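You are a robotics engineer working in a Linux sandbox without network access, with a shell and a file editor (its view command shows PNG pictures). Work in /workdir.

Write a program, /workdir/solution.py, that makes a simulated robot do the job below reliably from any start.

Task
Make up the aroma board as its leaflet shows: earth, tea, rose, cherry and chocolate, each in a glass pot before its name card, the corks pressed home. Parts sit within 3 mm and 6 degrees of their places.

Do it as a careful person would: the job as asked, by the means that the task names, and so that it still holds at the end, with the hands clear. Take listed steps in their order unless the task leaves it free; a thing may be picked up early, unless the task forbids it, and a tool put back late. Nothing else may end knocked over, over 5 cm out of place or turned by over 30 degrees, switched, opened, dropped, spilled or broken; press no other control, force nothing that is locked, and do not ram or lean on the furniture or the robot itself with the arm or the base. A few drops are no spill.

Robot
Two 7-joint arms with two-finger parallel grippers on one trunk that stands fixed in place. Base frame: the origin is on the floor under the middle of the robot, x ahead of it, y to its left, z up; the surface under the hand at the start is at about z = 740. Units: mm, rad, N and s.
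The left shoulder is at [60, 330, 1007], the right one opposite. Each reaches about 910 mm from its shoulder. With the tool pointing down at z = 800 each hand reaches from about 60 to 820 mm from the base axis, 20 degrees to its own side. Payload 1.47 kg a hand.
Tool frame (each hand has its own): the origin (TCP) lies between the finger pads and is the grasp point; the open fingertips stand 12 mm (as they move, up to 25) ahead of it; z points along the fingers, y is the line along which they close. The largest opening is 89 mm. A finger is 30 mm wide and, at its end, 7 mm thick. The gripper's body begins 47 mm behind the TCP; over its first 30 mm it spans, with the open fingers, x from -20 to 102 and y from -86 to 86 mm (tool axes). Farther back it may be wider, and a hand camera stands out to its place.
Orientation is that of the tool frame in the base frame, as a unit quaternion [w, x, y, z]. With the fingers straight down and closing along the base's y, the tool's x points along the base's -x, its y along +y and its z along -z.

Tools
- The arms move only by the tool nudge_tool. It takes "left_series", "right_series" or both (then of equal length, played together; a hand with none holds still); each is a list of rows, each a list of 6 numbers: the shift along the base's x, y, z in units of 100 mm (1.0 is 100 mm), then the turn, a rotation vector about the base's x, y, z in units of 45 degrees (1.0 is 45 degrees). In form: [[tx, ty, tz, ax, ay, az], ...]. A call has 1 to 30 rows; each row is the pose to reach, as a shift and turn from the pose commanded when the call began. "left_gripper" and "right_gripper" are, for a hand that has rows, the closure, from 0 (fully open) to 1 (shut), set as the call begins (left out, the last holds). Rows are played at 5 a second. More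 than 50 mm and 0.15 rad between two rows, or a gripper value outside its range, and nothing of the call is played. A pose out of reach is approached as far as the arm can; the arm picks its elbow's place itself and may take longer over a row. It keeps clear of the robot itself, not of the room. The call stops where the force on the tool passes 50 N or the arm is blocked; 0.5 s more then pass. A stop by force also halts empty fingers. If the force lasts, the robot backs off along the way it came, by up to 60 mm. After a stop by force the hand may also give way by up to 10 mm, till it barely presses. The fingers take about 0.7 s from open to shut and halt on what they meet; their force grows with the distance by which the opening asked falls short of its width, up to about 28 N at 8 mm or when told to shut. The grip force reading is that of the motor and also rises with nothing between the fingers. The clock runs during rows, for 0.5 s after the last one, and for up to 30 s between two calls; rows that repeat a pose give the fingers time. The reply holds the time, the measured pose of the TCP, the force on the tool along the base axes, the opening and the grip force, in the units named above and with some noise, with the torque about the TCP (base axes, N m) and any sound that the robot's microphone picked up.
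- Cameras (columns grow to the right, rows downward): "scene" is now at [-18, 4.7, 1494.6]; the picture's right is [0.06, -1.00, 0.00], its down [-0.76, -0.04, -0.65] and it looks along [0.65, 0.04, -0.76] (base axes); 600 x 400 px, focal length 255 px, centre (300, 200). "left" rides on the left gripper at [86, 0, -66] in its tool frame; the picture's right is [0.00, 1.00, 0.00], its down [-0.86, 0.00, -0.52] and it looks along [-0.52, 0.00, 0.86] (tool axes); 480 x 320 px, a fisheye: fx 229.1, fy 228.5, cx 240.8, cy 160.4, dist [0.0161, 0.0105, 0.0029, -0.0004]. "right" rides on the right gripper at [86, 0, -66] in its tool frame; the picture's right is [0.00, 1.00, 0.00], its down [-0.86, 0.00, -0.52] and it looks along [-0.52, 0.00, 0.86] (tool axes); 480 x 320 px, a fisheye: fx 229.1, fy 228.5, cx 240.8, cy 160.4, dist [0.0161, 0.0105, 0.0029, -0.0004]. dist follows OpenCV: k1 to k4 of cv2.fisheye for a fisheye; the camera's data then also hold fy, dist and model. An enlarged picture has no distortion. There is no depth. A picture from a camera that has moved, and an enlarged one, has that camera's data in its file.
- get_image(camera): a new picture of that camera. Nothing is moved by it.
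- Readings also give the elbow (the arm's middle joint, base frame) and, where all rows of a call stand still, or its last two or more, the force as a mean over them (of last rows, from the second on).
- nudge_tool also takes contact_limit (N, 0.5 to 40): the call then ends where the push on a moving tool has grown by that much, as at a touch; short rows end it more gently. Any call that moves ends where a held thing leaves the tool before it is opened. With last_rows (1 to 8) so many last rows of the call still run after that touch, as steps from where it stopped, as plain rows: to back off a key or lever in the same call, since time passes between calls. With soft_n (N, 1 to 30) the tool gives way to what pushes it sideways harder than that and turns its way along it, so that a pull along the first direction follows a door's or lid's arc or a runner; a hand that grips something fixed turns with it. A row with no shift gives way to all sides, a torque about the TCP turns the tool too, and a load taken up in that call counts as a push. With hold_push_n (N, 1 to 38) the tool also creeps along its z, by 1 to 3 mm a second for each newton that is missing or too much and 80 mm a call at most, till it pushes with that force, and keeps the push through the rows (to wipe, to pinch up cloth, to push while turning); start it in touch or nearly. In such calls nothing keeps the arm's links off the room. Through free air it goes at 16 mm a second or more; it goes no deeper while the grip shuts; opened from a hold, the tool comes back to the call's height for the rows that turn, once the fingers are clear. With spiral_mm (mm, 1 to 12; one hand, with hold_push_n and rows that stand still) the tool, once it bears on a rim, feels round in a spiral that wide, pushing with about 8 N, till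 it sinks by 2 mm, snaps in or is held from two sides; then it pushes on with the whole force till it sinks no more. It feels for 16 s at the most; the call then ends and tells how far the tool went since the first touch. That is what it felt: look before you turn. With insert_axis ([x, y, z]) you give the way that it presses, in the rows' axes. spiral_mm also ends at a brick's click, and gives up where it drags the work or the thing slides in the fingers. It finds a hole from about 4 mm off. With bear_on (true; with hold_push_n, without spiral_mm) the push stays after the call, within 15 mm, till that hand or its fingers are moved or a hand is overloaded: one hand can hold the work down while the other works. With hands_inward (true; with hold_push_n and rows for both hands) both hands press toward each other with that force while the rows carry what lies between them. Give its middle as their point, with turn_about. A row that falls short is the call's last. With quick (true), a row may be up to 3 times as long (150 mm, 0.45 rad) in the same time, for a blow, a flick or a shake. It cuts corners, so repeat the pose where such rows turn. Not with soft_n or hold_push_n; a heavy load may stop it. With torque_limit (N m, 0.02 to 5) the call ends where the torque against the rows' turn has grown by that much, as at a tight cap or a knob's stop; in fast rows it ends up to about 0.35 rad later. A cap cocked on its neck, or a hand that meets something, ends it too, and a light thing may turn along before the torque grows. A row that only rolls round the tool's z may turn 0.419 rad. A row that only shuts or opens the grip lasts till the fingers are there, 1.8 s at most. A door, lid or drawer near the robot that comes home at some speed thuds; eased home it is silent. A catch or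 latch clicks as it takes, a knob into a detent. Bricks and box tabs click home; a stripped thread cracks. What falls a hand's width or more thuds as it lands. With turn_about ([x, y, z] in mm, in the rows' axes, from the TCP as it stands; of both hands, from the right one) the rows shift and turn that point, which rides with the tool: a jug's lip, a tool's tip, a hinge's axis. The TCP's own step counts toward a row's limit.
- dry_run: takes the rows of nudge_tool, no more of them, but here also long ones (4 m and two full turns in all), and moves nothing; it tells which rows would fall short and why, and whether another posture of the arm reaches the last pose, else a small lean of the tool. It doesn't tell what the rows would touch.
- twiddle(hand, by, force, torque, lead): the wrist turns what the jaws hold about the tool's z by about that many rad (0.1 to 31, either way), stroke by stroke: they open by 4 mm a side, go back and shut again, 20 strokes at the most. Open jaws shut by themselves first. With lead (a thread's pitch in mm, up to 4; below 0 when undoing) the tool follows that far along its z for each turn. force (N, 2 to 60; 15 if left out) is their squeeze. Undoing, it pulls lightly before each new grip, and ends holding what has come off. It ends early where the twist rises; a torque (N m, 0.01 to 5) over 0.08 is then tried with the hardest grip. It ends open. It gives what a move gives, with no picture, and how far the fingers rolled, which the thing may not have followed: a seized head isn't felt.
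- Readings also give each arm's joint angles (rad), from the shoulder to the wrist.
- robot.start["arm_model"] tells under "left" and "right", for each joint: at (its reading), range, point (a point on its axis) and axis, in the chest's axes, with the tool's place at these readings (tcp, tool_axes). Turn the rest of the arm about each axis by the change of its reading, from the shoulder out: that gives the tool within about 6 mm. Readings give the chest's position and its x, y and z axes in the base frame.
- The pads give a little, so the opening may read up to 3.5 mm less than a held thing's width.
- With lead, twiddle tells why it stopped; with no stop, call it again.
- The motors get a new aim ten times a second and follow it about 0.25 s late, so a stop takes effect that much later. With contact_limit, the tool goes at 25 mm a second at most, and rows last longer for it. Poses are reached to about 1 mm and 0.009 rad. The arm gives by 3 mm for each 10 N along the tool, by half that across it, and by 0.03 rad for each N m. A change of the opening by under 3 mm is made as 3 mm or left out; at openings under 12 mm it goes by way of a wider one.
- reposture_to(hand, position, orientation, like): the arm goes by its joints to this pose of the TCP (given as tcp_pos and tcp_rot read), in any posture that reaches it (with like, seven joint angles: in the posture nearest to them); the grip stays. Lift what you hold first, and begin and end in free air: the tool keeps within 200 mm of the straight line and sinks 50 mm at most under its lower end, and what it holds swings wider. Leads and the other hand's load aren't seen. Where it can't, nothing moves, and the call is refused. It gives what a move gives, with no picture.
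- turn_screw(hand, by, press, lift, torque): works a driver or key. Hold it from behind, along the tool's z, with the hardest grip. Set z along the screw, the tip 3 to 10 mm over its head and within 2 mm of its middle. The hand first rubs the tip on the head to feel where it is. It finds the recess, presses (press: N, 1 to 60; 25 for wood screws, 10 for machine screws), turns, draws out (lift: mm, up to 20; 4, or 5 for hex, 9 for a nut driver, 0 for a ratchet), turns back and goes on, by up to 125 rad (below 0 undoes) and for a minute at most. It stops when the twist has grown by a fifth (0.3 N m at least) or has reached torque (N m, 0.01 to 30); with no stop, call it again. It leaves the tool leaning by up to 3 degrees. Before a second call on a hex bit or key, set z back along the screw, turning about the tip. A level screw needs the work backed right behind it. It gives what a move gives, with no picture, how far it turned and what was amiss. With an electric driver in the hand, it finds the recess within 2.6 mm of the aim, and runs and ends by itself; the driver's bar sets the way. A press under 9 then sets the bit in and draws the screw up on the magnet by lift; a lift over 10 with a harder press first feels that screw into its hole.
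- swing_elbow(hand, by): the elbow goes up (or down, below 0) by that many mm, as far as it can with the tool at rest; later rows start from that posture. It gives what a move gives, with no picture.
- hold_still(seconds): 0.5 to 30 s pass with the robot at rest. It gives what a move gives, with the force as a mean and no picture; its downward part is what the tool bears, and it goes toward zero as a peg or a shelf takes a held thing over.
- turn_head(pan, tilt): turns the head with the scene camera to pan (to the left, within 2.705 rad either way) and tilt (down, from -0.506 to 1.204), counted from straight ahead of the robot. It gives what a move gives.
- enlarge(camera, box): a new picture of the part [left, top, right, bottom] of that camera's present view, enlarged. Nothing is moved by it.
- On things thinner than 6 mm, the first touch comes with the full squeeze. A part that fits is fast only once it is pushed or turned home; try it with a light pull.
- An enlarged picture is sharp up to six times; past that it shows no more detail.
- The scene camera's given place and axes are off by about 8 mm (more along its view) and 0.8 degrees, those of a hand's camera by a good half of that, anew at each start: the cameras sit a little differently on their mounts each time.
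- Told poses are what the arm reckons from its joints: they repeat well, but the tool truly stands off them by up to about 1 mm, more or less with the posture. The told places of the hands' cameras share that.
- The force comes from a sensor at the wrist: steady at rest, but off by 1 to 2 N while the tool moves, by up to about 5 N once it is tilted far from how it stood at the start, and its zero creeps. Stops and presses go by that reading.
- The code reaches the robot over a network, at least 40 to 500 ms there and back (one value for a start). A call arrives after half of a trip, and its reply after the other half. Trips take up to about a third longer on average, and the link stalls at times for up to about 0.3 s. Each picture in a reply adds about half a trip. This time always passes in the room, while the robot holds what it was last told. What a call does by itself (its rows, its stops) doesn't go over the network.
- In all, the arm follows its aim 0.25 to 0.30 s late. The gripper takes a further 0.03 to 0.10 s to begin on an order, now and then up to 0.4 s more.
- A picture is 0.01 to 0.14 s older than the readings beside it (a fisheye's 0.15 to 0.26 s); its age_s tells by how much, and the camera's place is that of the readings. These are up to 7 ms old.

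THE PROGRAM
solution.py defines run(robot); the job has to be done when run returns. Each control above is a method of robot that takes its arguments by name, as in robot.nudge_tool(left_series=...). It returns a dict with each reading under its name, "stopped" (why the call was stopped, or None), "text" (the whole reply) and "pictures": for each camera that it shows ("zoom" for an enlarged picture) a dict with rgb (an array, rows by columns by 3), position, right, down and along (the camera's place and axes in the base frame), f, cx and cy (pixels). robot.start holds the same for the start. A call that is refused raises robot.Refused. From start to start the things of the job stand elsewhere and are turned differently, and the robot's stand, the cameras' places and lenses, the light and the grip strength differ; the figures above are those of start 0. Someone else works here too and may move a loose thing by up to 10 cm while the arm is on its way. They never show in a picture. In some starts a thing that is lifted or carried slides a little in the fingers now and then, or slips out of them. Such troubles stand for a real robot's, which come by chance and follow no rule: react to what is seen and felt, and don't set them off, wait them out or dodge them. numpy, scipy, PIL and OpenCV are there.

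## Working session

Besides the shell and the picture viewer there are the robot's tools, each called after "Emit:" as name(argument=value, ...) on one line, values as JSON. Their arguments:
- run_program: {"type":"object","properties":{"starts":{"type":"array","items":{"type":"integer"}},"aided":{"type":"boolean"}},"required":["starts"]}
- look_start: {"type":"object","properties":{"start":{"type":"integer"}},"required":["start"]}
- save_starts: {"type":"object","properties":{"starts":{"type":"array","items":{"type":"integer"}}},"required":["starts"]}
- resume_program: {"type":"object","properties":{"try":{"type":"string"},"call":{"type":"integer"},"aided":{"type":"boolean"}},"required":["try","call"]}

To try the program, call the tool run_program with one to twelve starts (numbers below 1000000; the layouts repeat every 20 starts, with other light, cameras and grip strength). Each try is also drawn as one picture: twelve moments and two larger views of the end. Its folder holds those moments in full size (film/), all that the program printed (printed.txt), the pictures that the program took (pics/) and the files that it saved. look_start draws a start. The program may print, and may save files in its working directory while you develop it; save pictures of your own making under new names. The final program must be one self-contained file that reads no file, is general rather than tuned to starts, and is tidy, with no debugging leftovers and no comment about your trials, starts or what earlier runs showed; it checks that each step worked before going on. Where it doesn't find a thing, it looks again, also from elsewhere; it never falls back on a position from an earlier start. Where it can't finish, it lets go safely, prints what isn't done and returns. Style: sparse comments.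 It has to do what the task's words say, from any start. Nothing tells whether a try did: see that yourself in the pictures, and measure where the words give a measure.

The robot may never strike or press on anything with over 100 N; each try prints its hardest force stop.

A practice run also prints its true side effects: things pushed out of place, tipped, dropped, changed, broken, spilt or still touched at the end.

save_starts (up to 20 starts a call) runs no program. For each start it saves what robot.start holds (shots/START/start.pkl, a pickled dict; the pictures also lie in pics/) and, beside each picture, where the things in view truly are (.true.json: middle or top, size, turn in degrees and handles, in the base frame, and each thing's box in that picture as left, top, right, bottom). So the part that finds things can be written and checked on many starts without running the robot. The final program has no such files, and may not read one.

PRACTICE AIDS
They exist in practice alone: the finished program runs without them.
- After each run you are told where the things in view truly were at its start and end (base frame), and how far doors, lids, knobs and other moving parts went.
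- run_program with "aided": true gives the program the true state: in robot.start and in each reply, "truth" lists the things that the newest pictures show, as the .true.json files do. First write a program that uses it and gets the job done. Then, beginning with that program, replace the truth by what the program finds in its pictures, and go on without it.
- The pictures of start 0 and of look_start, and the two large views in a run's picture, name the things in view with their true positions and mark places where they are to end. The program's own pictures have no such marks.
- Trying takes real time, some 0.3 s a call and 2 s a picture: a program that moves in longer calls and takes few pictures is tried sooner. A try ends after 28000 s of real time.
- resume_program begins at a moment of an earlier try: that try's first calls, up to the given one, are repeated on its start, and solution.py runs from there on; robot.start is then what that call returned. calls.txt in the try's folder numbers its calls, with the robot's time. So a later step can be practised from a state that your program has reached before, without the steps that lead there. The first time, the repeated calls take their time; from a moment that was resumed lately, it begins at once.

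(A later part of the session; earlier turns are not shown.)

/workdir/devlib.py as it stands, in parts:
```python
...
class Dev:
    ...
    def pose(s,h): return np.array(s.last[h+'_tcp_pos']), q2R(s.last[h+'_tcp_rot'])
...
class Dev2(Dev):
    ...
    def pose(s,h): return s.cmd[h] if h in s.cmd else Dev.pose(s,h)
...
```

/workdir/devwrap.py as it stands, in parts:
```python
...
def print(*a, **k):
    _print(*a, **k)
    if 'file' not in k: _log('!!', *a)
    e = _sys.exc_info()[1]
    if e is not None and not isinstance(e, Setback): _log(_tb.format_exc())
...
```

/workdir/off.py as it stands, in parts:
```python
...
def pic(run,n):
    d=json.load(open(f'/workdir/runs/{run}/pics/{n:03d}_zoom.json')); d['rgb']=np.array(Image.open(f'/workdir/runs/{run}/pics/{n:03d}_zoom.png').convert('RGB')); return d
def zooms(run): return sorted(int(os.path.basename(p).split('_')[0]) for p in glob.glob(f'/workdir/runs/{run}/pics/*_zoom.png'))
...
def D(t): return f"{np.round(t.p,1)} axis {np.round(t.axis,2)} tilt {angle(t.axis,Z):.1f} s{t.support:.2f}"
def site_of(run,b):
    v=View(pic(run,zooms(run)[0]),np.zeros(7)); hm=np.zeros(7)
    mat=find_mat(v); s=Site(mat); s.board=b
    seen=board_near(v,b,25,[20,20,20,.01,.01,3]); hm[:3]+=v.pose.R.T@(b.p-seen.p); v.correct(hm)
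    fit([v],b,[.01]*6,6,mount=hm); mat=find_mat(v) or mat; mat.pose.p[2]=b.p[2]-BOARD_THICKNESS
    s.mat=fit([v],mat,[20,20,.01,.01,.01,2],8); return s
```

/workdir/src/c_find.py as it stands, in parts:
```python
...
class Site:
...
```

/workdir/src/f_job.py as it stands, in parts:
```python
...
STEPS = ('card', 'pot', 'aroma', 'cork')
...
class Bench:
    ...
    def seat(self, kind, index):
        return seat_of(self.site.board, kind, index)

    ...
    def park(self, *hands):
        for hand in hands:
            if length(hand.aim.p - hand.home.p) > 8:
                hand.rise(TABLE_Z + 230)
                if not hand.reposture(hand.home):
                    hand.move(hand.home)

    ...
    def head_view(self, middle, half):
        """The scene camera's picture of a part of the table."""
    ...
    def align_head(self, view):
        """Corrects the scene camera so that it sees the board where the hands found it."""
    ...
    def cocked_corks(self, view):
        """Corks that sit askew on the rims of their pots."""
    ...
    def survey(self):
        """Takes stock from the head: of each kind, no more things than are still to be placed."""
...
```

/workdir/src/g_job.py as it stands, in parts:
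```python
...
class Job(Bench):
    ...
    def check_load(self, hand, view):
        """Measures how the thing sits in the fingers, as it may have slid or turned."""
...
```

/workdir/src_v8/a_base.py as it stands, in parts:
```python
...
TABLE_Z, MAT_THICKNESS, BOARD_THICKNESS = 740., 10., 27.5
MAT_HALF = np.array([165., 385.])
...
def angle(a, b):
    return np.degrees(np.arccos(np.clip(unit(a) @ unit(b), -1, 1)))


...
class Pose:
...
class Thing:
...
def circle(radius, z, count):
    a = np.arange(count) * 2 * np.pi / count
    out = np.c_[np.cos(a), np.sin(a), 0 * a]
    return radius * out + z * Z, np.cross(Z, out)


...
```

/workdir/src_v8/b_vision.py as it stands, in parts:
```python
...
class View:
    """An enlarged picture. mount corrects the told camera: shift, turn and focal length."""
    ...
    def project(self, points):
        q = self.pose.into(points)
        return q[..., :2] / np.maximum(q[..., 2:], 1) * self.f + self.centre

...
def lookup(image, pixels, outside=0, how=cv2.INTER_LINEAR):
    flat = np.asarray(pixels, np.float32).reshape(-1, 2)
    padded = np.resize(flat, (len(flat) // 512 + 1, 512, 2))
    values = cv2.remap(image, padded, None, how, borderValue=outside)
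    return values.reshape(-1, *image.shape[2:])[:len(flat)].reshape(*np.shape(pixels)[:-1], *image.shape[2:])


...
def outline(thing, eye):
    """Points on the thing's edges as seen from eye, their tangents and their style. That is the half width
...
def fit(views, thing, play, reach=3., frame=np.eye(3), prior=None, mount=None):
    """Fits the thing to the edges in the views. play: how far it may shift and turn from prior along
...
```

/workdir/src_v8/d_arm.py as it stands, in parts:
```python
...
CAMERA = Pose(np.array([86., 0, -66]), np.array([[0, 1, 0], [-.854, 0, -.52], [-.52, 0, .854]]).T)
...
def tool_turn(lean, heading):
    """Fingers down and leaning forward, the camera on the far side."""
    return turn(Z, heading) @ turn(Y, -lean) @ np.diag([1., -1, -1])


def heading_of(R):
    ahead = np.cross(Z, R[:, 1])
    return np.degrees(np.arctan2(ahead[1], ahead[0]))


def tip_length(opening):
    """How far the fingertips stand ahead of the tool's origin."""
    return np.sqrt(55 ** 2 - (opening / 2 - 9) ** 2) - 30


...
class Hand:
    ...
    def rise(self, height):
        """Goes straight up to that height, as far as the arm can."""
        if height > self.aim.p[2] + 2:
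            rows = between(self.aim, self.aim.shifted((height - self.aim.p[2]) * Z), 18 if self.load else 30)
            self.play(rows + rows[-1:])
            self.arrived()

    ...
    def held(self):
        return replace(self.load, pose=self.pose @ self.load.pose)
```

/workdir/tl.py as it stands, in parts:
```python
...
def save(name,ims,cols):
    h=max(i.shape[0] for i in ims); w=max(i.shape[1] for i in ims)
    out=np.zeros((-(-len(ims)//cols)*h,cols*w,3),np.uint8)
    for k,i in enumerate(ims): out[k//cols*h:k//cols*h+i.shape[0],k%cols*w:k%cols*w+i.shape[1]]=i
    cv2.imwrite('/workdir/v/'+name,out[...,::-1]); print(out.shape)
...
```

```bash
cd /workdir && cat devwrap.py off.py z3.py z7.py; ls runs/019_start25; diff -r src src_v8 | head -100
```

```text
# ======================= development wrapper (not part of the final program) =======================
import pickle as _pk, traceback as _tb, sys as _sys, time as _time
_LOG = open('log.txt', 'w')
_PICS = []
_print = print
def _log(*a):
    _print(*a, file=_LOG); _LOG.flush()
def _f(v, n=1): return np.round(np.asarray(v, float), n).tolist()
def _desc(t):
    return None if t is None else f"{t.kind}{':' + t.name if t.name else ''}@{_f(t.p)} rot{_f(np.degrees(rotvec(t.pose.R)))} s{t.support:.2f} q{t.quality:.2f}" + (f' k{t.scale:.2f}' if t.kind == 'aroma' else '')
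class _Spy:
    def __init__(s, r): s._r = r; s.start = r.start; s.Refused = r.Refused; s.n = 0; s.t = 0; s.truth = None
    def __getattr__(s, name):
        def call(**k):
            who = '<'.join(f.name for f in _tb.extract_stack()[-2:-7:-1] if f.name not in ('play', '_w', '<genexpr>', '<listcomp>'))
            s.n += 1
            try: r = getattr(s._r, name)(**k)
            except s.Refused as e:
                _log(f'#{s.n} {name} REFUSED {e} {who}'); raise
            s.t = r.get('time_s', s.t)
            if r.get('truth'): s.truth = r['truth']
            if name in ('enlarge', 'get_image'):
                p = r['pictures']['zoom' if name == 'enlarge' else k['camera']]
                _PICS.append(dict(n=s.n, who=who, cam=k['camera'], pic={a: b for a, b in p.items() if a != 'rgb'}, truth=r.get('truth'),
                                  state=_state()))
                _log(f'#{s.n} pic {k} {who}')
            elif name == 'dry_run':
                if 'every row is in reach' not in r: _log(f'#{s.n} dry', r['text'][:200], who)
            elif name in ('nudge_tool', 'reposture_to'):
                h = k.get('hand') or ('left' if 'left_series' in k else 'right')
                hand = [x for x in _JOB[0].hands if x.side == h][0]
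                goal = np.array(k['position']) if 'position' in k else hand.aim.p + 100 * np.array(k[h + '_series'][-1][:3])
                _log(f"#{s.n} t{s.t} {h[0]} {name[:5]} {who} {r[h + '_tcp_pos']} e{_f(r[h + '_tcp_pos'] - goal)} F{r[h + '_wrist_force']} w{r[h + '_gripper_width']}/{r[h + '_grasp_force']} q{_f(r[h + '_joint angles'])}",
                     (r['stopped'] or '')[:130], r.get('heard', ''))
            return r
        return call
_JOB = []
def _pack(t): return t and dict(kind=t.kind, p=t.p.copy(), R=t.pose.R.copy(), name=t.name, scale=t.scale, quality=t.quality, sunk=t.sunk, close=t.close, likeness=t.likeness)
def _state():
    j = _JOB[0]
    return dict(hands={h.side: dict(p=h.pose.p, R=h.pose.R, mount=h.mount.copy(), opening=h.opening, load=_pack(h.load)) for h in j.hands},
                head=j.head_mount.copy(), loose=[_pack(t) for t in j.loose], done=set(j.done), upset=set(j.upset), holders=[(h.p, h.R) for h in j.site.holders] if j.site else [],
                mat=j.site and _pack(j.site.mat), board=j.site and _pack(j.site.board))
def _true(job, t):
    key = {'pot': 'glass pot', 'cork': 'cork', 'card': 'name card'}.get(t.kind, '')
    c = [x for x in job.robot.truth or [] if isinstance(x, dict) and key in x['name'] and (key or not any(k in x['name'] for k in ('pot', 'cork', 'card')))]
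    x = min(c, key=lambda x: length(t.p - x['centre']), default=None)
    return '' if not x or length(t.p - x['centre']) > 40 else f"TRUE d{_f(t.p - x['centre'])} tilt{x['tilt']} yaw{x['yaw']}"
def _wrap(cls, name, after):
    f = getattr(cls, name)
    def _w(*a, **k):
        r = f(*a, **k)
        try: _log('  *', name, after(r, *a))
        except Exception as e: _log('  *', name, 'LOGERR', repr(e))
        return r
    setattr(cls, name, _w)
_init = Job.__init__
def _i(s, r): _JOB.append(s); _init(s, r)
Job.__init__ = _i
_wrap(Job, 'calibrate', lambda r, j, h: f'{_f(h.mount[:3])} {_f(np.degrees(h.mount[3:6]), 2)} {_desc(j.site.board)}')
_wrap(Job, 'survey', lambda r, j: ''.join('\n      ' + _desc(t) for t in j.loose))
_wrap(Job, 'scan', lambda r, j, at, k, *a: f'{_f(at)} ' + ''.join('\n      ' + _desc(t) for t in j.loose if t.kind == k))
_wrap(Job, 'choose', lambda r, j, k, i: f'==== {k} {i} ' + (f'{_desc(r[0])} {r[1].hand.side} cost{r[1].cost:.1f} aside={r[1].aside}' if r else 'none'))
_wrap(Job, 'spot', lambda r, j, *a: _desc(r[0]) + ' ' + _true(j, r[0]))
_wrap(Job, 'confirm', lambda r, j, h, t, v: _desc(t) + ' ' + _true(j, t))
_wrap(Job, 'fetch', lambda r, j, *a: f'cost{r.cost:.1f} width{r.width:.1f} head{heading_of(r.pick.R):.0f} aside={r.aside} L{np.degrees(np.arctan2(r.grip.R[0, 2], -r.grip.R[2, 2])):.0f} load {_desc(r.hand.load)}')
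_wrap(Job, 'check_load', lambda r, j, h, v: _desc(h.load) + ' ' + _true(j, h.held()))
_wrap(Job, 'find_seat', lambda r, j, v, k, i: r and f'{_f(r.p)} {_desc(j.site.board)}')
_wrap(Job, 'seen_seated', lambda r, j, v, k, i: r and f'{_desc(r)} off{_f(r.p - j.seat(k, i).p)} ' + _true(j, r))
_wrap(Job, 'press', lambda r, *a: r)
def print(*a, **k):
    _print(*a, **k)
    if 'file' not in k: _log('!!', *a)
    e = _sys.exc_info()[1]
    if e is not None and not isinstance(e, Setback): _log(_tb.format_exc())
_run = run
def run(robot):
    spy = _Spy(robot)
    try: _run(spy)
    except Exception:
        _log(_tb.format_exc()); _print(_tb.format_exc()[-500:])
    finally:
        _pk.dump(_PICS, open('pics.pkl', 'wb')); _print('calls', spy.n, 't', spy.t, 'cpu', round(_time.process_time()))
import json,glob,os,numpy as np
from PIL import Image
exec(''.join(open(f).read() for f in sorted(glob.glob('/workdir/src/*.py'))))
def pic(run,n):
    d=json.load(open(f'/workdir/runs/{run}/pics/{n:03d}_zoom.json')); d['rgb']=np.array(Image.open(f'/workdir/runs/{run}/pics/{n:03d}_zoom.png').convert('RGB')); return d
def zooms(run): return sorted(int(os.path.basename(p).split('_')[0]) for p in glob.glob(f'/workdir/runs/{run}/pics/*_zoom.png'))
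def calib(run,y):
    z=zooms(run)[1:13]; out={}
    for side,ns in (('left',z[:6]),('right',z[6:])):
        m=np.zeros(7); vs=[View(pic(run,n),m) for n in ns]
        b=board_near(vs[0],Thing('board',Pose(np.array([611.,y,777.5]),np.eye(3))),25)
        for r in (12,5,2): b=fit(vs,b,[20,20,6,.01,.01,3],r,mount=m)
        out[side]=m
    return out,b
def D(t): return f"{np.round(t.p,1)} axis {np.round(t.axis,2)} tilt {angle(t.axis,Z):.1f} s{t.support:.2f}"
def site_of(run,b):
    v=View(pic(run,zooms(run)[0]),np.zeros(7)); hm=np.zeros(7)
    mat=find_mat(v); s=Site(mat); s.board=b
    seen=board_near(v,b,25,[20,20,20,.01,.01,3]); hm[:3]+=v.pose.R.T@(b.p-seen.p); v.correct(hm)
    fit([v],b,[.01]*6,6,mount=hm); mat=find_mat(v) or mat; mat.pose.p[2]=b.p[2]-BOARD_THICKNESS
    s.mat=fit([v],mat,[20,20,.01,.01,.01,2],8); return s
from off import *
import pickle
run='019_start25'
M,p,R=pickle.load(open('cal25.pkl','rb')); b=Thing('board',Pose(p,R))
def draw(v,t):
    im=np.ascontiguousarray(np.clip(v.rgb,0,255).astype(np.uint8)); im=cv2.resize(im,None,fx=2,fy=2)
    for u in v.project(outline(t,v.eye)[0]): cv2.circle(im,tuple((2*u+.5).round().astype(int).tolist()),2,(0,0,255),-1)
    c=(2*v.project(t.p)).astype(int); c=np.clip(c,200,760); return im[c[1]-200:c[1]+200,c[0]-200:c[0]+200]
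V={n:View(pic(run,n),M['right']) for n in (689,692,702,715)}
ims=[]
v=V[689]; ray=v.pose.R@np.r_[(np.array([199,211])*480/390-v.centre)/v.f,1]; g=v.eye+ray*(760-v.eye[2])/ray[2]; print(g)
t=seek([V[689],V[692]],Thing('cork',Pose(g,np.eye(3))),lattice(12,12,8,step=2),tilts(42,7),[8,8,4,6,6,6]); print('free',D(t))
ims+=[draw(V[689],t),draw(V[692],t)]
for n in (702,715):
    d=pic(run,n); v=V[n]; R=tool_turn(10,15); tool=Pose(np.array(d['position'])-R@CAMERA.p,R)
    for side in (-1,1): pass
    e=Thing('cork',Pose(tool.out(np.array([0,0,24.7])),np.eye(3)))
    t=seek([v],e,lattice(12,4,15,step=1.5),tilts(35,5),[6,2,6,8,8,1]); print(n,D(t),'in tool',np.round(tool.into(t.p),1),np.round(R.T@t.axis,2),follows(v,t))
    ims.append(draw(v,t))
Image.fromarray(np.hstack(ims)).save('z2.png')
from off import *
import pickle,time,sys
class H: pass
def un(d): return Thing(d['kind'],Pose(d['p'],d['R']))
def draw(v,t):
    im=np.ascontiguousarray(np.clip(v.rgb*1.3,0,255).astype(np.uint8)); im=cv2.resize(im,None,fx=2,fy=2)
    for u in v.project(outline(t,v.eye)[0]): cv2.circle(im,tuple((2*u+.5).round().astype(int).tolist()),1,(0,0,255),-1)
    c=(2*v.project(t.p)).astype(int); c=np.clip(c,190,770); return im[c[1]-190:c[1]+190,c[0]-190:c[0]+190]
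ims=[]
for run,n in (('014_start17',753),('017_start8',821),('015_start14',639),('014_start5',606)):
    P=pickle.load(open(f'runs/{run}/pics.pkl','rb')); d=pic(run,n)
    p=min((p for p in P if p['cam']!='scene' and p['state']['hands'][p['cam']]['load']),key=lambda p:length(np.array(d['position'])-p['pic']['position'])+.01*abs(p['n']-n))
    h=p['state']['hands'][p['cam']]; v=View(d,h['mount'])
    hand=H(); hand.pose=Pose(h['p'],h['R']); hand.load=un(h['load']); hand.held=lambda:replace(hand.load,pose=hand.pose@hand.load.pose)
    e=hand.held(); f=fit([v],e,[6,1,3,.4,.5,1],2.5); Job.check_load(None,hand,v); t=hand.held()
    print(run,'expected',D(f),follows(v,f),'seen',D(t),follows(v,t))
    ims+=[draw(v,f),draw(v,t)]
Image.fromarray(np.vstack([np.hstack(ims[:4]),np.hstack(ims[4:])])).save('z2.png')
calls.txt
film
film.png
pics
printed.txt
solution.py
diff -r src/c_find.py src_v8/c_find.py
72,75d71
<     def perched(self, thing):
<         """Whether it is a cork on top of a pot."""
<         return thing.kind == 'cork' and thing.p[2] > self.board.p[2] + 35
< 
321,347c317
<     ground = None if site.perched(thing) else site
<     return site.resting(seek(views, thing, reach, turns, [8, 8, 2, 6, 6, 6], site=ground), views[-1].eye)
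< 
< 
< def in_fingers(view, expected, frame):
<     """A held card or pot, sought in the plane between the pads, which is frame's x and z."""
<     card = expected.kind == 'card'
<     turns = [turn(frame[:, 1], pitch) @ turn(expected.axis, yaw)
<              for pitch in range(-27, 28, 3) for yaw in ((-6, 0, 6) if card else (0,))]
<     skew = 4 if card else 1
<     seen = seek([view], expected, lattice(12, 0, 15, step=1.5) @ frame.T, turns, [6, 1, 6, .4, 8, skew], frame)
<     slid, turned = abs(seen.p[2] - expected.p[2]) > 2.8, angle(seen.axis, expected.axis) > 3.5
<     play = [6, 1, 6 if slid or turned else .8, .4, 8 if turned else 1.5, skew]
<     return fit([view], seen, play, 1.5, frame, expected.pose)
< 
< 
< def cork_in_fingers(view, expected, frame):
<     """A held cork, which may also have rolled. Several poses share a silhouette, so the one wins
<     that explains the most edges."""
<     def evidence(cork):
<         return len(outline(cork, view.eye)[0]) * (cork.support - .35)
<     steady = fit([view], expected, [6, 1, 1, .4, 1.5, 1], 2.5, frame)
<     shifts = lattice(10.5, 3, 12, step=1.5) @ frame.T
<     moved = [seek([view], expected, shifts, [turn(frame[:, 0], roll) @ turn(frame[:, 1], pitch)],
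<                   [6, 2, 6, 6 if roll else .4, 6, 1], frame) for pitch in range(-24, 25, 8) for roll in (0, -18, 18)]
<     best = max(moved, key=lambda cork: evidence(cork) - angle(cork.axis, expected.axis) / 8)
<     return best if evidence(best) > evidence(steady) + 4 else steady
---
>     return site.resting(seek(views, thing, reach, turns, [8, 8, 2, 6, 6, 6], site=site), views[-1].eye)
diff -r src/f_job.py src_v8/f_job.py
30d29
<         self.pressed = set()
147,157d145
<     def cocked_corks(self, view):
<         """Corks that sit askew on the rims of their pots."""
<         for index in self.vacant('cork'):
<             seat = self.seat('cork', index)
<             if index not in self.pressed and view.near(seat.p) and view.sees(seat.p):
<                 cork = seek([view], Thing('cork', seat.shifted(8 * Z)), lattice(10, 10, 0, step=2), tilts(35, 7),
<                             [6, 6, 3, 6, 6, 2])
<                 cork = judged(view, cork, self.site.white(view))
<                 if min(cork.quality, cork.support) > .6 and cork.p[2] > seat.p[2] + 4.5:
<                     yield cork
< 
161,163c149
<         upset = self.upset.intersection(sought)
<         found = list(self.cocked_corks(view)) if 'cork' in upset else []
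<         for thing in found + self.seated() + [t for t in self.loose if t.kind not in kinds]:
---
>         for thing in self.seated() + [t for t in self.loose if t.kind not in kinds]:
165c151
<         found += find_things(view, self.site, kinds, middle, half, upset)
---
>         found = find_things(view, self.site, kinds, middle, half, self.upset.intersection(sought))
diff -r src/g_job.py src_v8/g_job.py
12a13
>         self.pressed = set()
31,32d31
<         elif any(map(self.site.perched, things)):
<             things = list(filter(self.site.perched, things))
156,161c155,166
<         if expected.kind != 'aroma':
<             level = unit(np.cross(across, Z))
<             frame = np.c_[level, across, np.cross(level, across)]
<             seen = (cork_in_fingers if expected.kind == 'cork' else in_fingers)(view, expected, frame)
<             if seen.support > .5:
<                 hand.load = replace(seen, pose=hand.pose.inverse() @ seen.pose)
---
>         if expected.kind == 'aroma':
>             return
>         level = unit(np.cross(across, Z))
>         frame, skew = np.c_[level, across, np.cross(level, across)], 4 if expected.kind == 'card' else 1
>         turns = [turn(across, pitch) @ turn(expected.axis, yaw)
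>                  for pitch in range(-27, 28, 3) for yaw in ((-6, 0, 6) if expected.kind == 'card' else (0,))]
>         seen = seek([view], expected, lattice(12, 0, 15, step=1.5) @ frame.T, turns, [6, 1, 6, .4, 8, skew], frame)
>         slid, turned = abs(seen.p[2] - expected.p[2]) > 2.8, angle(seen.axis, expected.axis) > 3.5
>         play = [6, 1, 6 if slid or turned else .8, .4, 8 if turned else 1.5, skew]
>         seen = fit([view], seen, play, 1.5, frame, expected.pose)
>         if seen.support > .5:
>             hand.load = replace(seen, pose=hand.pose.inverse() @ seen.pose)
202c207
<         """The tool's pose that seats the held thing. It is put down if there is no seat or it has rolled."""
---
>         """The tool's pose that seats the held thing. If there is no seat, it is put down to take stock."""
211,213d215
<         if kind == 'cork' and abs(hand.load.axis[1]) > .15:
<             self.put_away(hand)
<             raise Setback('the cork has rolled in the fingers')
262c264
<     def press(self, hand, cork, index):
---
>     def press(self, hand, cork):
265d266
```

```bash
cd /workdir && cat > z8.py <<'EOF'
from off import *
import pickle,time
run='019_start25'
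M,p,R=pickle.load(open('cal25.pkl','rb')); b=Thing('board',Pose(p,R))
def draw(v,t):
    im=np.ascontiguousarray(np.clip(v.rgb,0,255).astype(np.uint8)); im=cv2.resize(im,None,fx=2,fy=2)
    if t is not None:
        for u in v.project(outline(t,v.eye)[0]): cv2.circle(im,tuple((2*u+.5).round().astype(int).tolist()),2,(0,0,255),-1)
    return im
class H: pass
ims=[]
print(zooms(run)[-45:])
for n in (702,715):
    d=pic(run,n); v=View(d,M['right']); R=tool_turn(10,15); 
    # tool turn from camera axes
    Rc=v.told.R; R=Rc@CAMERA.R.T; u,_,vt=np.linalg.svd(R); R=u@vt
    tool=Pose(np.array(d['position'])-R@CAMERA.p,R)
    print(n,'lean/heading',heading_of(R),np.round(R[:,2],2))
    for lean in (0,10,20):
        grip=tool_turn(lean,0).T
        e=Thing('cork',Pose(np.array([0,0,tip_length(47)-0])-grip@(1.5*Z),grip))
        hand=H(); hand.pose=tool; hand.load=e; hand.held=lambda:replace(hand.load,pose=hand.pose@hand.load.pose)
        t0=time.time(); Job.check_load(None,hand,v); t=hand.held()
        print(n,lean,D(t),'in tool',np.round(hand.load.p,1),np.round(hand.load.axis,2),round(time.time()-t0,1))
        im=draw(v,t); c=np.clip((2*v.project(t.p)).astype(int),200,760); ims.append(im[c[1]-200:c[1]+200,c[0]-200:c[0]+200])
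Image.fromarray(np.vstack([np.hstack(ims[:3]),np.hstack(ims[3:])])).save('z2.png')
EOF
python z8.py; sed -n 630,675p runs/019_start25/calls.txt | cut -c1-200
```

```text
[808, 811, 816, 819, 824, 827, 833, 838, 843, 846, 849, 854, 857, 858, 859, 862, 867, 870, 873, 876, 879, 880, 881, 882, 883, 884, 887, 890, 893, 896, 901, 905, 910, 913, 918, 923, 928, 931, 934, 939, 943, 946, 949, 954, 957]
702 lean/heading 15.193517387032454 [ 0.17  0.04 -0.98]
702 0 [ 548.8 -157.4  845.9] axis [-0.23 -0.43  0.87] tilt 29.3 s0.76 in tool [ 2.2 -1.8 23.5] [-0.18  0.35 -0.92] 0.6
702 10 [ 548.8 -157.4  845.9] axis [-0.23 -0.43  0.87] tilt 29.3 s0.74 in tool [ 2.3 -1.8 23.5] [-0.18  0.35 -0.92] 0.5
702 20 [ 548.5 -157.3  845.1] axis [-0.21 -0.42  0.88] tilt 28.1 s0.80 in tool [ 1.8 -1.9 24.2] [-0.16  0.35 -0.92] 0.5
715 lean/heading 15.374455113280886 [ 0.17  0.05 -0.99]
715 0 [ 548.5 -157.7  845.7] axis [-0.22 -0.43  0.87] tilt 29.0 s0.76 in tool [ 2.1 -1.8 23.6] [-0.18  0.35 -0.92] 0.5
715 10 [ 548.4 -157.7  845.6] axis [-0.22 -0.43  0.88] tilt 28.9 s0.76 in tool [ 2.1 -1.8 23.6] [-0.17  0.35 -0.92] 0.5
715 20 [ 548.3 -157.5  844.8] axis [-0.19 -0.42  0.89] tilt 27.3 s0.65 in tool [ 1.8 -2.  24.4] [-0.14  0.35 -0.93] 0.5
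630 851.0 s nudge_tool
631 852.2 s nudge_tool
632 853.4 s nudge_tool
633 854.6 s nudge_tool
634 854.7 s dry_run
635 858.1 s nudge_tool
636 858.2 s enlarge
637 858.9 s dry_run
638 864.5 s nudge_tool
639 864.5 s enlarge
640 865.9 s dry_run
641 868.3 s nudge_tool
642 869.3 s nudge_tool
643 871.9 s nudge_tool
644 873.6 s nudge_tool
645 875.2 s nudge_tool
646 875.4 s dry_run
647 876.6 s nudge_tool
648 880.4 s nudge_tool
649 880.5 s enlarge
650 880.8 s dry_run
651 882.4 s nudge_tool
652 883.6 s nudge_tool
653 884.6 s nudge_tool
654 885.6 s nudge_tool
655 886.6 s nudge_tool
656 888.7 s nudge_tool
657 889.7 s nudge_tool
658 889.9 s dry_run
659 890.9 s nudge_tool
660 892.5 s nudge_tool
661 892.5 s enlarge
662 892.9 s dry_run
663 893.9 s nudge_tool
664 895.5 s nudge_tool
665 896.7 s nudge_tool
666 897.7 s nudge_tool
667 900.3 s nudge_tool
668 901.7 s nudge_tool
669 902.9 s nudge_tool
670 903.0 s enlarge
671 903.1 s dry_run
672 904.3 s nudge_tool
673 904.4 s enlarge
674 904.5 s dry_run
675 906.3 s nudge_tool
```

```bash
cd /workdir && cat > z9.py <<'EOF'
from off import *
import pickle,time
run='019_start25'
M,p,R=pickle.load(open('cal25.pkl','rb')); b=Thing('board',Pose(p,R)); site=site_of(run,b)
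class J(Bench):
    def __init__(s): s.site=site; s.done=set(); s.pressed=set()
j=J()
def cam(d):
    return 'scene' if d['position'][2]>1400 else None
for n in zooms(run):
    if n<14: continue
    d=pic(run,n)
    if cam(d): continue
    # which hand: unknown -> take the mount that fits the board best
    best=None
    for side in ('left','right'):
        v=View(d,M[side]); f=fit([v],b,[.3,.3,.3,.01,.01,.05],2)
        if best is None or f.support>best[0]: best=f.support,side,v
    s,side,v=best
    if n<560: continue
    t0=time.time(); c=list(j.cocked_corks(v))
    print(n,side,round(s,2),[(D(t),round(t.quality,2)) for t in c],round(time.time()-t0,1),flush=True)
EOF
python z9.py
```

```text
Traceback (most recent call last):
  File "/workdir/z9.py", line 21, in <module>
    t0=time.time(); c=list(j.cocked_corks(v))
                      ~~~~^^^^^^^^^^^^^^^^^^^
  File "<string>", line 1397, in cocked_corks
  File "<string>", line 180, in sees
  File "<string>", line 244, in lookup
TypeError: reshape() takes exactly 1 argument (0 given)
```

```bash
cd /workdir && python - <<'EOF'
p='src/b_vision.py'; s=open(p).read()
s=s.replace(".reshape(*np.shape(pixels)[:-1], *image.shape[2:])",".reshape(np.shape(pixels)[:-1] + image.shape[2:])")
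open(p,'w').write(s)
EOF
python z9.py
```

```text
578 right 0.17 [] 0.0
581 left 0.08 [] 0.0
590 right 0.61 [] 0.5
601 right 0.69 [] 0.5
611 right 0.37 [('[612.1 142.4 821.4] axis [-0.07  0.01  1.  ] tilt 4.2 s0.73', np.float64(0.89))] 0.5
623 right 0.81 [] 0.2
626 right 0.32 [] 0.0
635 right 0.62 [] 0.5
644 right 0.32 [] 0.5
657 left 0.03 [] 0.0
660 left 0.0 [] 0.0
668 right 0.52 [] 0.5
677 right 0.36 [] 0.5
689 left 0.0 [] 0.0
692 left 0.0 [] 0.0
702 right 0.52 [] 0.3
715 right 0.49 [] 0.3
724 right 0.47 [] 0.3
727 right 0.54 [('[ 607.5 -143.5  824.2] axis [0.1  0.07 0.99] tilt 7.1 s0.90', np.float64(1.03))] 0.3
730 right 0.55 [('[ 607.2 -142.5  825.6] axis [ 0.05 -0.2   0.98] tilt 11.9 s0.94', np.float64(1.04))] 0.5
739 left 0.44 [('[ 611.7 -141.6  823.4] axis [-0.24 -0.35  0.91] tilt 25.2 s1.00', np.float64(1.04))] 0.3
742 left 0.33 [('[ 611.6 -141.9  823.1] axis [-0.21 -0.37  0.91] tilt 25.0 s0.92', np.float64(1.04))] 0.3
745 left 0.4 [] 0.3
748 left 0.34 [] 0.5
751 left 0.32 [] 0.4
757 right 0.54 [('[ 609.6 -142.   824.5] axis [-0.21 -0.35  0.91] tilt 24.4 s0.76', np.float64(0.95))] 0.5
760 right 0.46 [('[ 609.2 -141.7  824.9] axis [-0.22 -0.36  0.9 ] tilt 25.3 s0.97', np.float64(1.04))] 0.3
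777 left 0.0 [] 0.0
781 left 0.32 [] 0.0
784 left 0.0 [] 0.0
787 left 0.0 [] 0.0
790 left 0.0 [] 0.0
802 right 0.61 [('[610.3  66.  823.2] axis [0.05 0.06 1.  ] tilt 4.5 s0.76', np.float64(0.93)), ('[ 609.4 -143.   823. ] axis [-0.22 -0.34  0.91] tilt 24.1 s0.78', np.float64(0.99))] 0.6
805 right 0.55 [('[600.2  70.  823.7] axis [ 0.03 -0.02  1.  ] tilt 2.0 s0.84', np.float64(0.87)), ('[ 6.035e+02 -1.000e-01  8.213e+02] axis [0.02 0.01 1.  ] tilt 1.2 s0.94', np.float64(0.97)), ('[601.9 -70.4 821.4] axis [0.02 0.01 1.  ] tilt 1.3 s0.97', np.float64(0.93)), ('[ 607.5 -140.3  825.4] axis [-0.21 -0.35  0.91] tilt 24.2 s0.79', np.float64(0.93))] 0.7
808 right 0.45 [('[ 604.3 -145.5  824.6] axis [-0.15 -0.34  0.93] tilt 21.5 s0.93', np.float64(0.89))] 0.2
811 right 0.47 [] 0.2
816 left 0.42 [] 0.6
819 left 0.51 [('[605.  140.9 821.3] axis [0.03 0.01 1.  ] tilt 1.7 s0.90', np.float64(0.97)), ('[605.2  71.9 821.2] axis [0.03 0.   1.  ] tilt 1.8 s0.96', np.float64(0.95)), ('[606.    1.5 821. ] axis [ 0.02 -0.02  1.  ] tilt 2.0 s0.99', np.float64(0.95)), ('[602.5 -68.9 823.2] axis [0.03 0.03 1.  ] tilt 2.5 s0.92', np.float64(0.91))] 0.7
824 left 0.14 [] 0.0
827 left 0.0 [] 0.0
833 left 0.08 [] 0.0
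838 left 0.0 [] 0.0
843 left 0.38 [] 0.2
846 left 0.48 [('[612.6 150.  822.2] axis [ 0.02 -0.09  1.  ] tilt 5.3 s0.85', np.float64(0.96))] 0.2
849 left 0.0 [] 0.0
854 left 0.0 [] 0.0
862 left 0.0 [] 0.0
867 left 0.28 [] 0.0
870 left 0.0 [] 0.0
873 left 0.0 [] 0.0
876 left 0.0 [] 0.0
887 right 0.57 [('[609.6  69.7 820.6] axis [-0.    0.04  1.  ] tilt 2.0 s0.82', np.float64(0.97)), ('[ 609.1 -142.8  823.1] axis [-0.21 -0.34  0.92] tilt 23.7 s0.78', np.float64(0.99))] 0.6
890 right 0.54 [('[599.2  69.9 824.2] axis [ 0.03 -0.03  1.  ] tilt 2.3 s0.86', np.float64(0.88)), ('[603.5  -0.  821. ] axis [0.02 0.01 1.  ] tilt 1.1 s0.96', np.float64(0.97)), ('[601.8 -70.2 821.2] axis [ 0.02 -0.01  1.  ] tilt 1.5 s0.97', np.float64(0.93)), ('[ 607.  -140.1  825.5] axis [-0.21 -0.35  0.91] tilt 24.1 s0.81', np.float64(0.92))] 0.7
893 right 0.64 [('[ 606.9 -144.8  824.7] axis [-0.2  -0.3   0.93] tilt 21.3 s0.89', np.float64(0.87))] 0.2
896 right 0.53 [] 0.2
901 left 0.42 [('[612.9 142.1 820.9] axis [-0.04  0.07  1.  ] tilt 4.5 s0.76', np.float64(1.05)), ('[611.8 -68.4 820.6] axis [ 0.02 -0.04  1.  ] tilt 2.7 s0.83', np.float64(0.95))] 0.6
905 left 0.52 [('[605.4 141.4 821.1] axis [0.03 0.   1.  ] tilt 1.5 s0.90', np.float64(0.96)), ('[605.5  72.  821.1] axis [0.03 0.03 1.  ] tilt 2.2 s0.97', np.float64(0.96)), ('[606.3   1.7 820.8] axis [ 0.03 -0.01  1.  ] tilt 1.5 s0.99', np.float64(0.97)), ('[603.  -68.4 822.7] axis [ 0.03 -0.    1.  ] tilt 1.9 s0.93', np.float64(0.89))] 0.7
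910 left 0.1 [] 0.0
913 left 0.0 [] 0.0
918 left 0.12 [] 0.0
923 left 0.0 [] 0.0
928 left 0.4 [] 0.2
931 left 0.34 [('[612.1 150.2 821.8] axis [ 0.01 -0.09  1.  ] tilt 5.5 s0.85', np.float64(0.95))] 0.2
934 left 0.0 [] 0.0
939 left 0.0 [] 0.0
943 left 0.44 [] 0.3
946 right 0.22 [] 0.5
949 left 0.31 [] 0.5
954 right 0.5 [('[ 609.6 -142.4  824.6] axis [-0.21 -0.35  0.91] tilt 24.2 s0.76', np.float64(0.97))] 0.5
957 right 0.53 [('[ 609.6 -142.1  824.5] axis [-0.23 -0.36  0.91] tilt 25.1 s0.95', np.float64(1.04))] 0.3
```

```bash
cd /workdir && python - <<'EOF'
p='src/f_job.py'; s=open(p).read()
s=s.replace("""                if min(cork.quality, cork.support) > .6 and cork.p[2] > seat.p[2] + 4.5:
""","""                if min(cork.quality, cork.support) > .6 and cork.p[2] > seat.p[2] + 4.5 and angle(cork.axis, Z) > 6:
""")
open(p,'w').write(s)
EOF
cat > mkinj.py <<'EOF'
from off import *
import pickle
run='019_start25'
M,p,R=pickle.load(open('cal25.pkl','rb')); b=Thing('board',Pose(p,R)); site=site_of(run,b)
open('inj25.py','w').write(f'''
def _prep(s):
    s.site=Site(Thing('mat',Pose(np.array({site.mat.p.tolist()}),np.array({site.mat.pose.R.tolist()}))),Thing('board',Pose(np.array({p.tolist()}),np.array({R.tolist()}))))
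    s.hands[0].mount[:]={M['left'].tolist()}; s.hands[1].mount[:]={M['right'].tolist()}
    s.done={{(k,i) for k in STEPS for i in range(5)}}-{{('cork',4)}}; s.pressed={{0,1,2,3}}
    for h in s.hands: h.rise(TABLE_Z+200)
    s.park(*s.hands)
    s.head=View(s.robot.get_image(camera='scene')['pictures']['scene'],s.head_mount)
    s.align_head(s.head_view(s.site.mat.p,MAT_HALF+20))
    s.survey()
Job.prepare=_prep
''')
EOF
python mkinj.py && python build.py inj25.py && sed -n 615,636p runs/019_start25/calls.txt
```

```text
1998 lines
615 835.0 s nudge_tool
616 835.1 s enlarge
617 835.5 s dry_run
618 837.1 s nudge_tool
619 838.3 s nudge_tool
620 839.3 s nudge_tool
621 841.8 s nudge_tool
622 843.2 s nudge_tool
623 844.5 s nudge_tool
624 844.5 s enlarge
625 844.7 s dry_run
626 845.9 s nudge_tool
627 847.3 s nudge_tool
628 848.6 s nudge_tool
629 849.8 s nudge_tool
630 851.0 s nudge_tool
631 852.2 s nudge_tool
632 853.4 s nudge_tool
633 854.6 s nudge_tool
634 854.7 s dry_run
635 858.1 s nudge_tool
636 858.2 s enlarge
```

Emit:
resume_program(try="019_start25", call=633)

```text
start 25: the program ran to its end; ended at 943 s after 73 calls; force stops 0; side effects: none; picture: runs/020_start25/film.png
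truly, at the start (base frame, mm): small glass pot middle [450.0, 262.0, 766.0], turned -13.0 degrees; earth clod middle [501.0, -94.0, 761.0], turned 136.0 degrees; earth name card middle [756.0, 0.0, 790.0], turned -90.0 degrees; small glass pot middle [490.0, 367.0, 776.0], turned 92.0 degrees; pressed tea ball middle [444.0, -110.0, 750.0], turned 7.0 degrees; tea name card middle [756.0, -160.0, 790.0], turned -90.0 degrees; small glass pot middle [613.0, 270.0, 776.0], turned 100.0 degrees; dried rose bud middle [483.0, 135.0, 763.0], turned 156.0 degrees; rose name card middle [756.0, 160.0, 790.0], turned -90.0 degrees; small glass pot middle [671.0, 384.0, 776.0], turned 157.0 degrees; cherry middle [515.0, 192.0, 761.0], turned -30.0 degrees; cherry name card middle [756.0, -80.0, 790.0], turned -90.0 degrees; small glass pot middle [764.0, 288.0, 776.0], turned 20.0 degrees; chocolate praline middle [455.0, -38.0, 749.0], turned -154.0 degrees; chocolate name card middle [756.0, 80.0, 790.0], turned -90.0 degrees; wide cork stopper middle [470.0, -232.0, 759.0], turned 83.0 degrees
truly, at the end (base frame, mm): small glass pot middle [610.0, -144.0, 788.0], turned -58.0 degrees; earth clod middle [611.0, 145.0, 778.0], turned 126.0 degrees; earth name card middle [665.0, 145.0, 802.0], turned -90.0 degrees; small glass pot middle [611.0, 0.0, 788.0], turned 77.0 degrees; pressed tea ball middle [614.0, 67.0, 777.0], turned 18.0 degrees; tea name card middle [666.0, 72.0, 802.0], turned -90.0 degrees; small glass pot middle [611.0, 73.0, 788.0], turned 84.0 degrees; dried rose bud middle [612.0, 1.0, 780.0], turned 169.0 degrees; rose name card middle [665.0, 0.0, 802.0], turned -90.0 degrees; small glass pot middle [611.0, 144.0, 788.0], turned 142.0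 degrees; cherry middle [611.0, -79.0, 778.0], turned 51.0 degrees; cherry name card middle [665.0, -72.0, 802.0], turned -90.0 degrees; small glass pot middle [610.0, -72.0, 788.0], turned 6.0 degrees; chocolate praline middle [610.0, -138.0, 776.0], turned -124.0 degrees; chocolate name card middle [665.0, -144.0, 802.0], turned -90.0 degrees; wide cork stopper middle [611.0, 144.0, 816.0], turned 66.0 degrees
The aroma board is made up.
calls 73 t 942.6 cpu 16
```

```bash
cd /workdir && ls runs/020_start25 && grep -v '^#' runs/020_start25/log.txt | cut -c1-220
```

```text
calls.txt
film
film.png
log.txt
pics
pics.pkl
printed.txt
solution.py
  * survey 
      cork@[672.3, -394.1, 757.3] rot[23.1, 23.1, -87.8] s0.96 q0.75
  * survey 
      cork@[672.2, -394.1, 757.2] rot[23.0, 23.1, -87.8] s0.95 q0.76
  * survey 
      cork@[672.3, -394.1, 757.3] rot[23.1, 23.0, -87.9] s0.95 q0.75
  * survey 
      cork@[672.2, -394.1, 757.2] rot[23.0, 23.0, -87.9] s0.95 q0.76
  * choose ==== cork 4 cork@[672.2, -394.1, 757.2] rot[23.0, 23.0, -87.9] s0.95 q0.76 right cost2.4 aside=False
  * spot cork@[668.9, -394.7, 752.9] rot[0.0, 0.0, 0.0] s0.75 q0.93 
  * confirm cork@[669.2, -392.9, 759.6] rot[23.8, 24.2, -86.8] s0.75 q0.93 
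  * fetch cost10.0 width47.0 head-76 aside=False L10 load cork@[0.1, 0.0, 24.4] rot[-179.3, -0.0, -15.7] s0.75 q0.93
  * check_load cork@[0.8, -0.2, 24.2] rot[-179.3, -0.0, -15.4] s0.85 q0.93 
  * find_seat [608.5, -143.5, 816.0] board@[608.5, 0.0, 778.0] rot[-0.0, -0.0, 0.2] s0.00 q0.00
  * seen_seated cork@[608.4, -144.2, 817.7] rot[0.3, -0.2, 0.2] s0.92 q0.00 off[-0.7, -0.2, 1.7] 
  * press None
  * seen_seated cork@[611.5, 144.3, 815.2] rot[0.0, 2.0, 0.2] s1.00 q0.00 off[3.5, 0.3, -0.8] 
  * seen_seated card:earth@[666.5, 145.2, 799.2] rot[-0.1, 0.3, 0.3] s1.00 q0.00 off[3.5, 0.9, -2.8] 
  * seen_seated cork@[611.9, 72.3, 816.4] rot[0.1, 1.9, 0.2] s0.95 q0.00 off[3.7, 0.3, 0.4] 
  * seen_seated card:tea@[667.6, 71.3, 799.5] rot[-0.0, 0.4, 0.1] s1.00 q0.00 off[4.3, -0.9, -2.6] 
  * seen_seated cork@[611.9, 0.2, 816.5] rot[0.2, 2.0, 0.2] s0.98 q0.00 off[3.4, 0.1, 0.5] 
  * seen_seated card:rose@[667.1, -0.1, 800.8] rot[-0.1, -0.6, 0.0] s1.00 q0.00 off[3.6, -0.4, -1.3] 
  * seen_seated cork@[608.4, -72.4, 817.6] rot[-0.1, 1.7, 0.2] s0.95 q0.00 off[-0.4, -0.5, 1.5] 
  * seen_seated card:cherry@[664.9, -72.1, 800.9] rot[-0.0, 0.6, 0.4] s1.00 q0.00 off[1.1, -0.4, -1.1] 
  * seen_seated cork@[608.1, -142.9, 816.6] rot[-0.0, 1.9, 0.2] s1.00 q0.00 off[-1.0, 1.0, 0.5] 
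  * seen_seated card:chocolate@[664.6, -142.9, 801.1] rot[0.1, 0.3, 0.4] s1.00 q0.00 off[0.5, 0.8, -1.0] 
!! The aroma board is made up.
```

View /workdir/runs/020_start25/film.png

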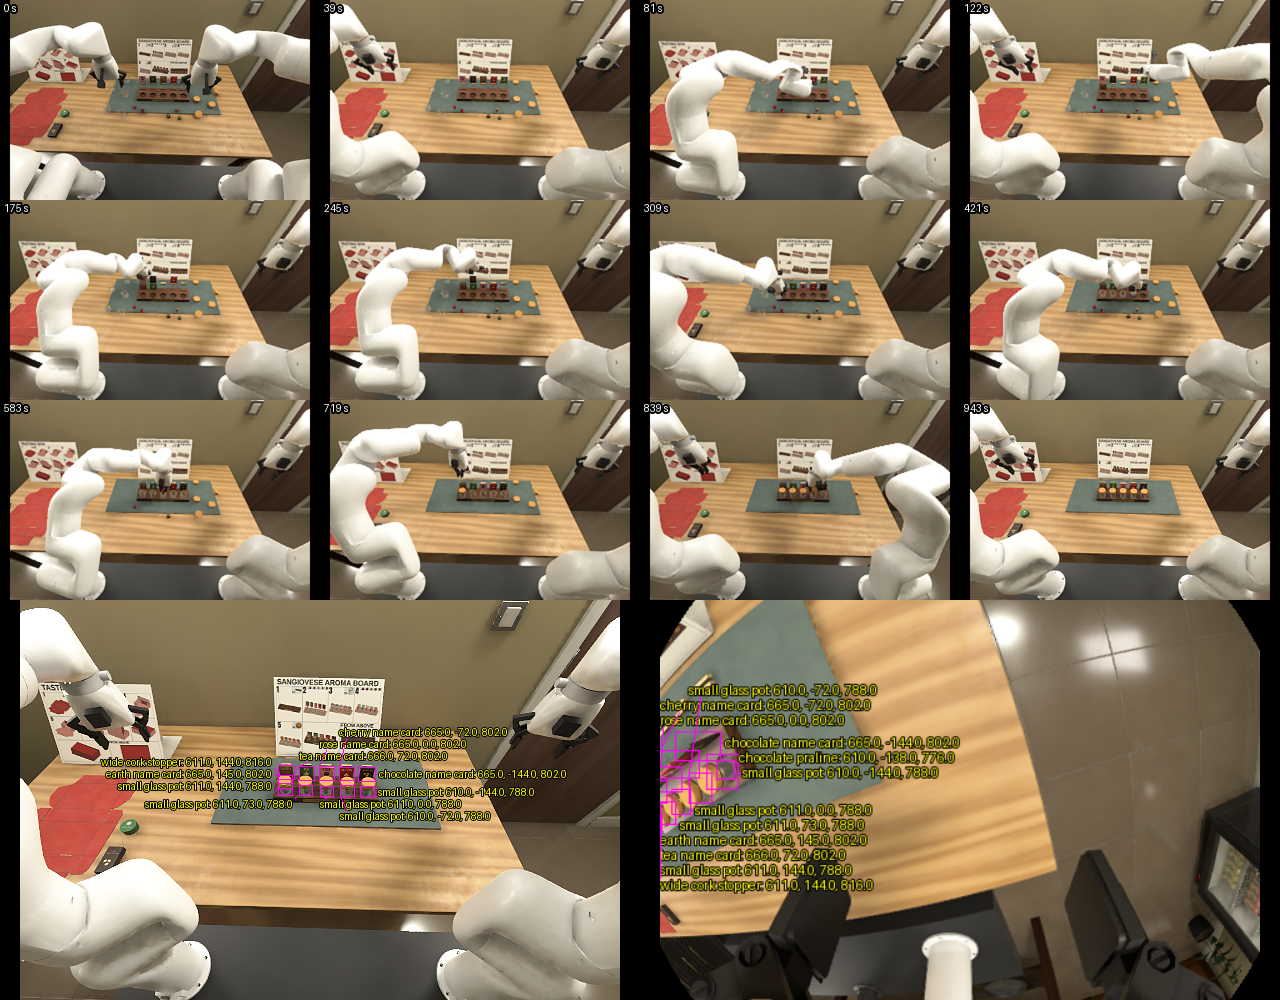

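Emit:
resume_program(try="019_start25", call=669)

```text
start 25: the program ran to its end; ended at 1783 s after 562 calls; force stops 0; side effects: none; picture: runs/021_start25/film.png
truly, at the start (base frame, mm): small glass pot middle [450.0, 262.0, 766.0], turned -13.0 degrees; earth clod middle [501.0, -94.0, 761.0], turned 136.0 degrees; earth name card middle [756.0, 0.0, 790.0], turned -90.0 degrees; small glass pot middle [490.0, 367.0, 776.0], turned 92.0 degrees; pressed tea ball middle [444.0, -110.0, 750.0], turned 7.0 degrees; tea name card middle [756.0, -160.0, 790.0], turned -90.0 degrees; small glass pot middle [613.0, 270.0, 776.0], turned 100.0 degrees; dried rose bud middle [483.0, 135.0, 763.0], turned 156.0 degrees; rose name card middle [756.0, 160.0, 790.0], turned -90.0 degrees; small glass pot middle [671.0, 384.0, 776.0], turned 157.0 degrees; cherry middle [515.0, 192.0, 761.0], turned -30.0 degrees; cherry name card middle [756.0, -80.0, 790.0], turned -90.0 degrees; small glass pot middle [764.0, 288.0, 776.0], turned 20.0 degrees; chocolate praline middle [455.0, -38.0, 749.0], turned -154.0 degrees; chocolate name card middle [756.0, 80.0, 790.0], turned -90.0 degrees; wide cork stopper middle [470.0, -232.0, 759.0], turned 83.0 degrees
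truly, at the end (base frame, mm): small glass pot middle [609.0, -144.0, 788.0], turned -58.0 degrees; earth clod middle [611.0, 145.0, 778.0], turned 126.0 degrees; earth name card middle [665.0, 145.0, 802.0], turned -90.0 degrees; small glass pot middle [611.0, 0.0, 788.0], turned 77.0 degrees; tea name card middle [666.0, 72.0, 802.0], turned -90.0 degrees; small glass pot middle [611.0, 73.0, 788.0], turned 84.0 degrees; rose name card middle [665.0, 0.0, 802.0], turned -90.0 degrees; small glass pot middle [611.0, 144.0, 788.0], turned 142.0 degrees; cherry middle [611.0, -79.0, 778.0], turned 51.0 degrees; cherry name card middle [665.0, -72.0, 802.0], turned -90.0 degrees; small glass pot middle [610.0, -72.0, 788.0], turned 6.0 degrees; chocolate praline middle [610.0, -138.0, 776.0], turned -124.0 degrees; chocolate name card middle [665.0, -144.0, 802.0], turned -90.0 degrees; wide cork stopper middle [611.0, 144.0, 816.0], turned 66.0 degrees; wide cork stopper middle [610.0, -72.0, 816.0], turned -134.0 degrees; wide cork stopper middle [611.0, 0.0, 816.0], turned -176.0 degrees
chocolate cork: the cork has moved
chocolate cork: the cork has moved
chocolate cork: the cork has moved
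chocolate cork: the cork has moved
chocolate cork: the cork has moved
chocolate cork: the cork has moved
chocolate cork: the cork has moved
chocolate cork: the cork has moved
chocolate cork: the cork has moved
chocolate cork: the cork has moved
chocolate cork: the cork has moved
chocolate cork: the cork has moved
chocolate cork: the cork has moved
chocolate cork: the cork has moved
chocolate cork: the cork has moved
chocolate cork: the cork has moved
chocolate cork: the cork has moved
chocolate cork: the cork has moved
chocolate cork: the cork has moved
chocolate cork: the cork has moved
chocolate cork: the cork has moved
chocolate cork: the cork has moved
chocolate cork: the cork has moved
chocolate cork: the cork has moved
chocolate cork: the cork has moved
chocolate cork: the cork has moved
chocolate cork: the cork has moved
chocolate cork: the cork has moved
chocolate cork: the cork isn't where it was
chocolate cork: the cork has moved
chocolate cork: the cork has moved
chocolate cork: the cork has moved
chocolate cork: the cork has moved
chocolate cork: the cork has moved
chocolate cork: the cork has moved
chocolate cork: the cork has moved
chocolate cork: the cork has moved
chocolate cork: the cork has moved
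chocolate cork: the cork has moved
chocolate cork: the cork has moved
chocolate cork: the cork has moved
chocolate cork: the cork has moved
chocolate cork: the cork has moved
chocolate cork: the cork has moved
chocolate cork: the cork has moved
chocolate cork: the cork has moved
chocolate cork: the cork has moved
chocolate cork: the cork has moved
Not done: chocolate cork
calls 562 t 1782.7 cpu 292
```

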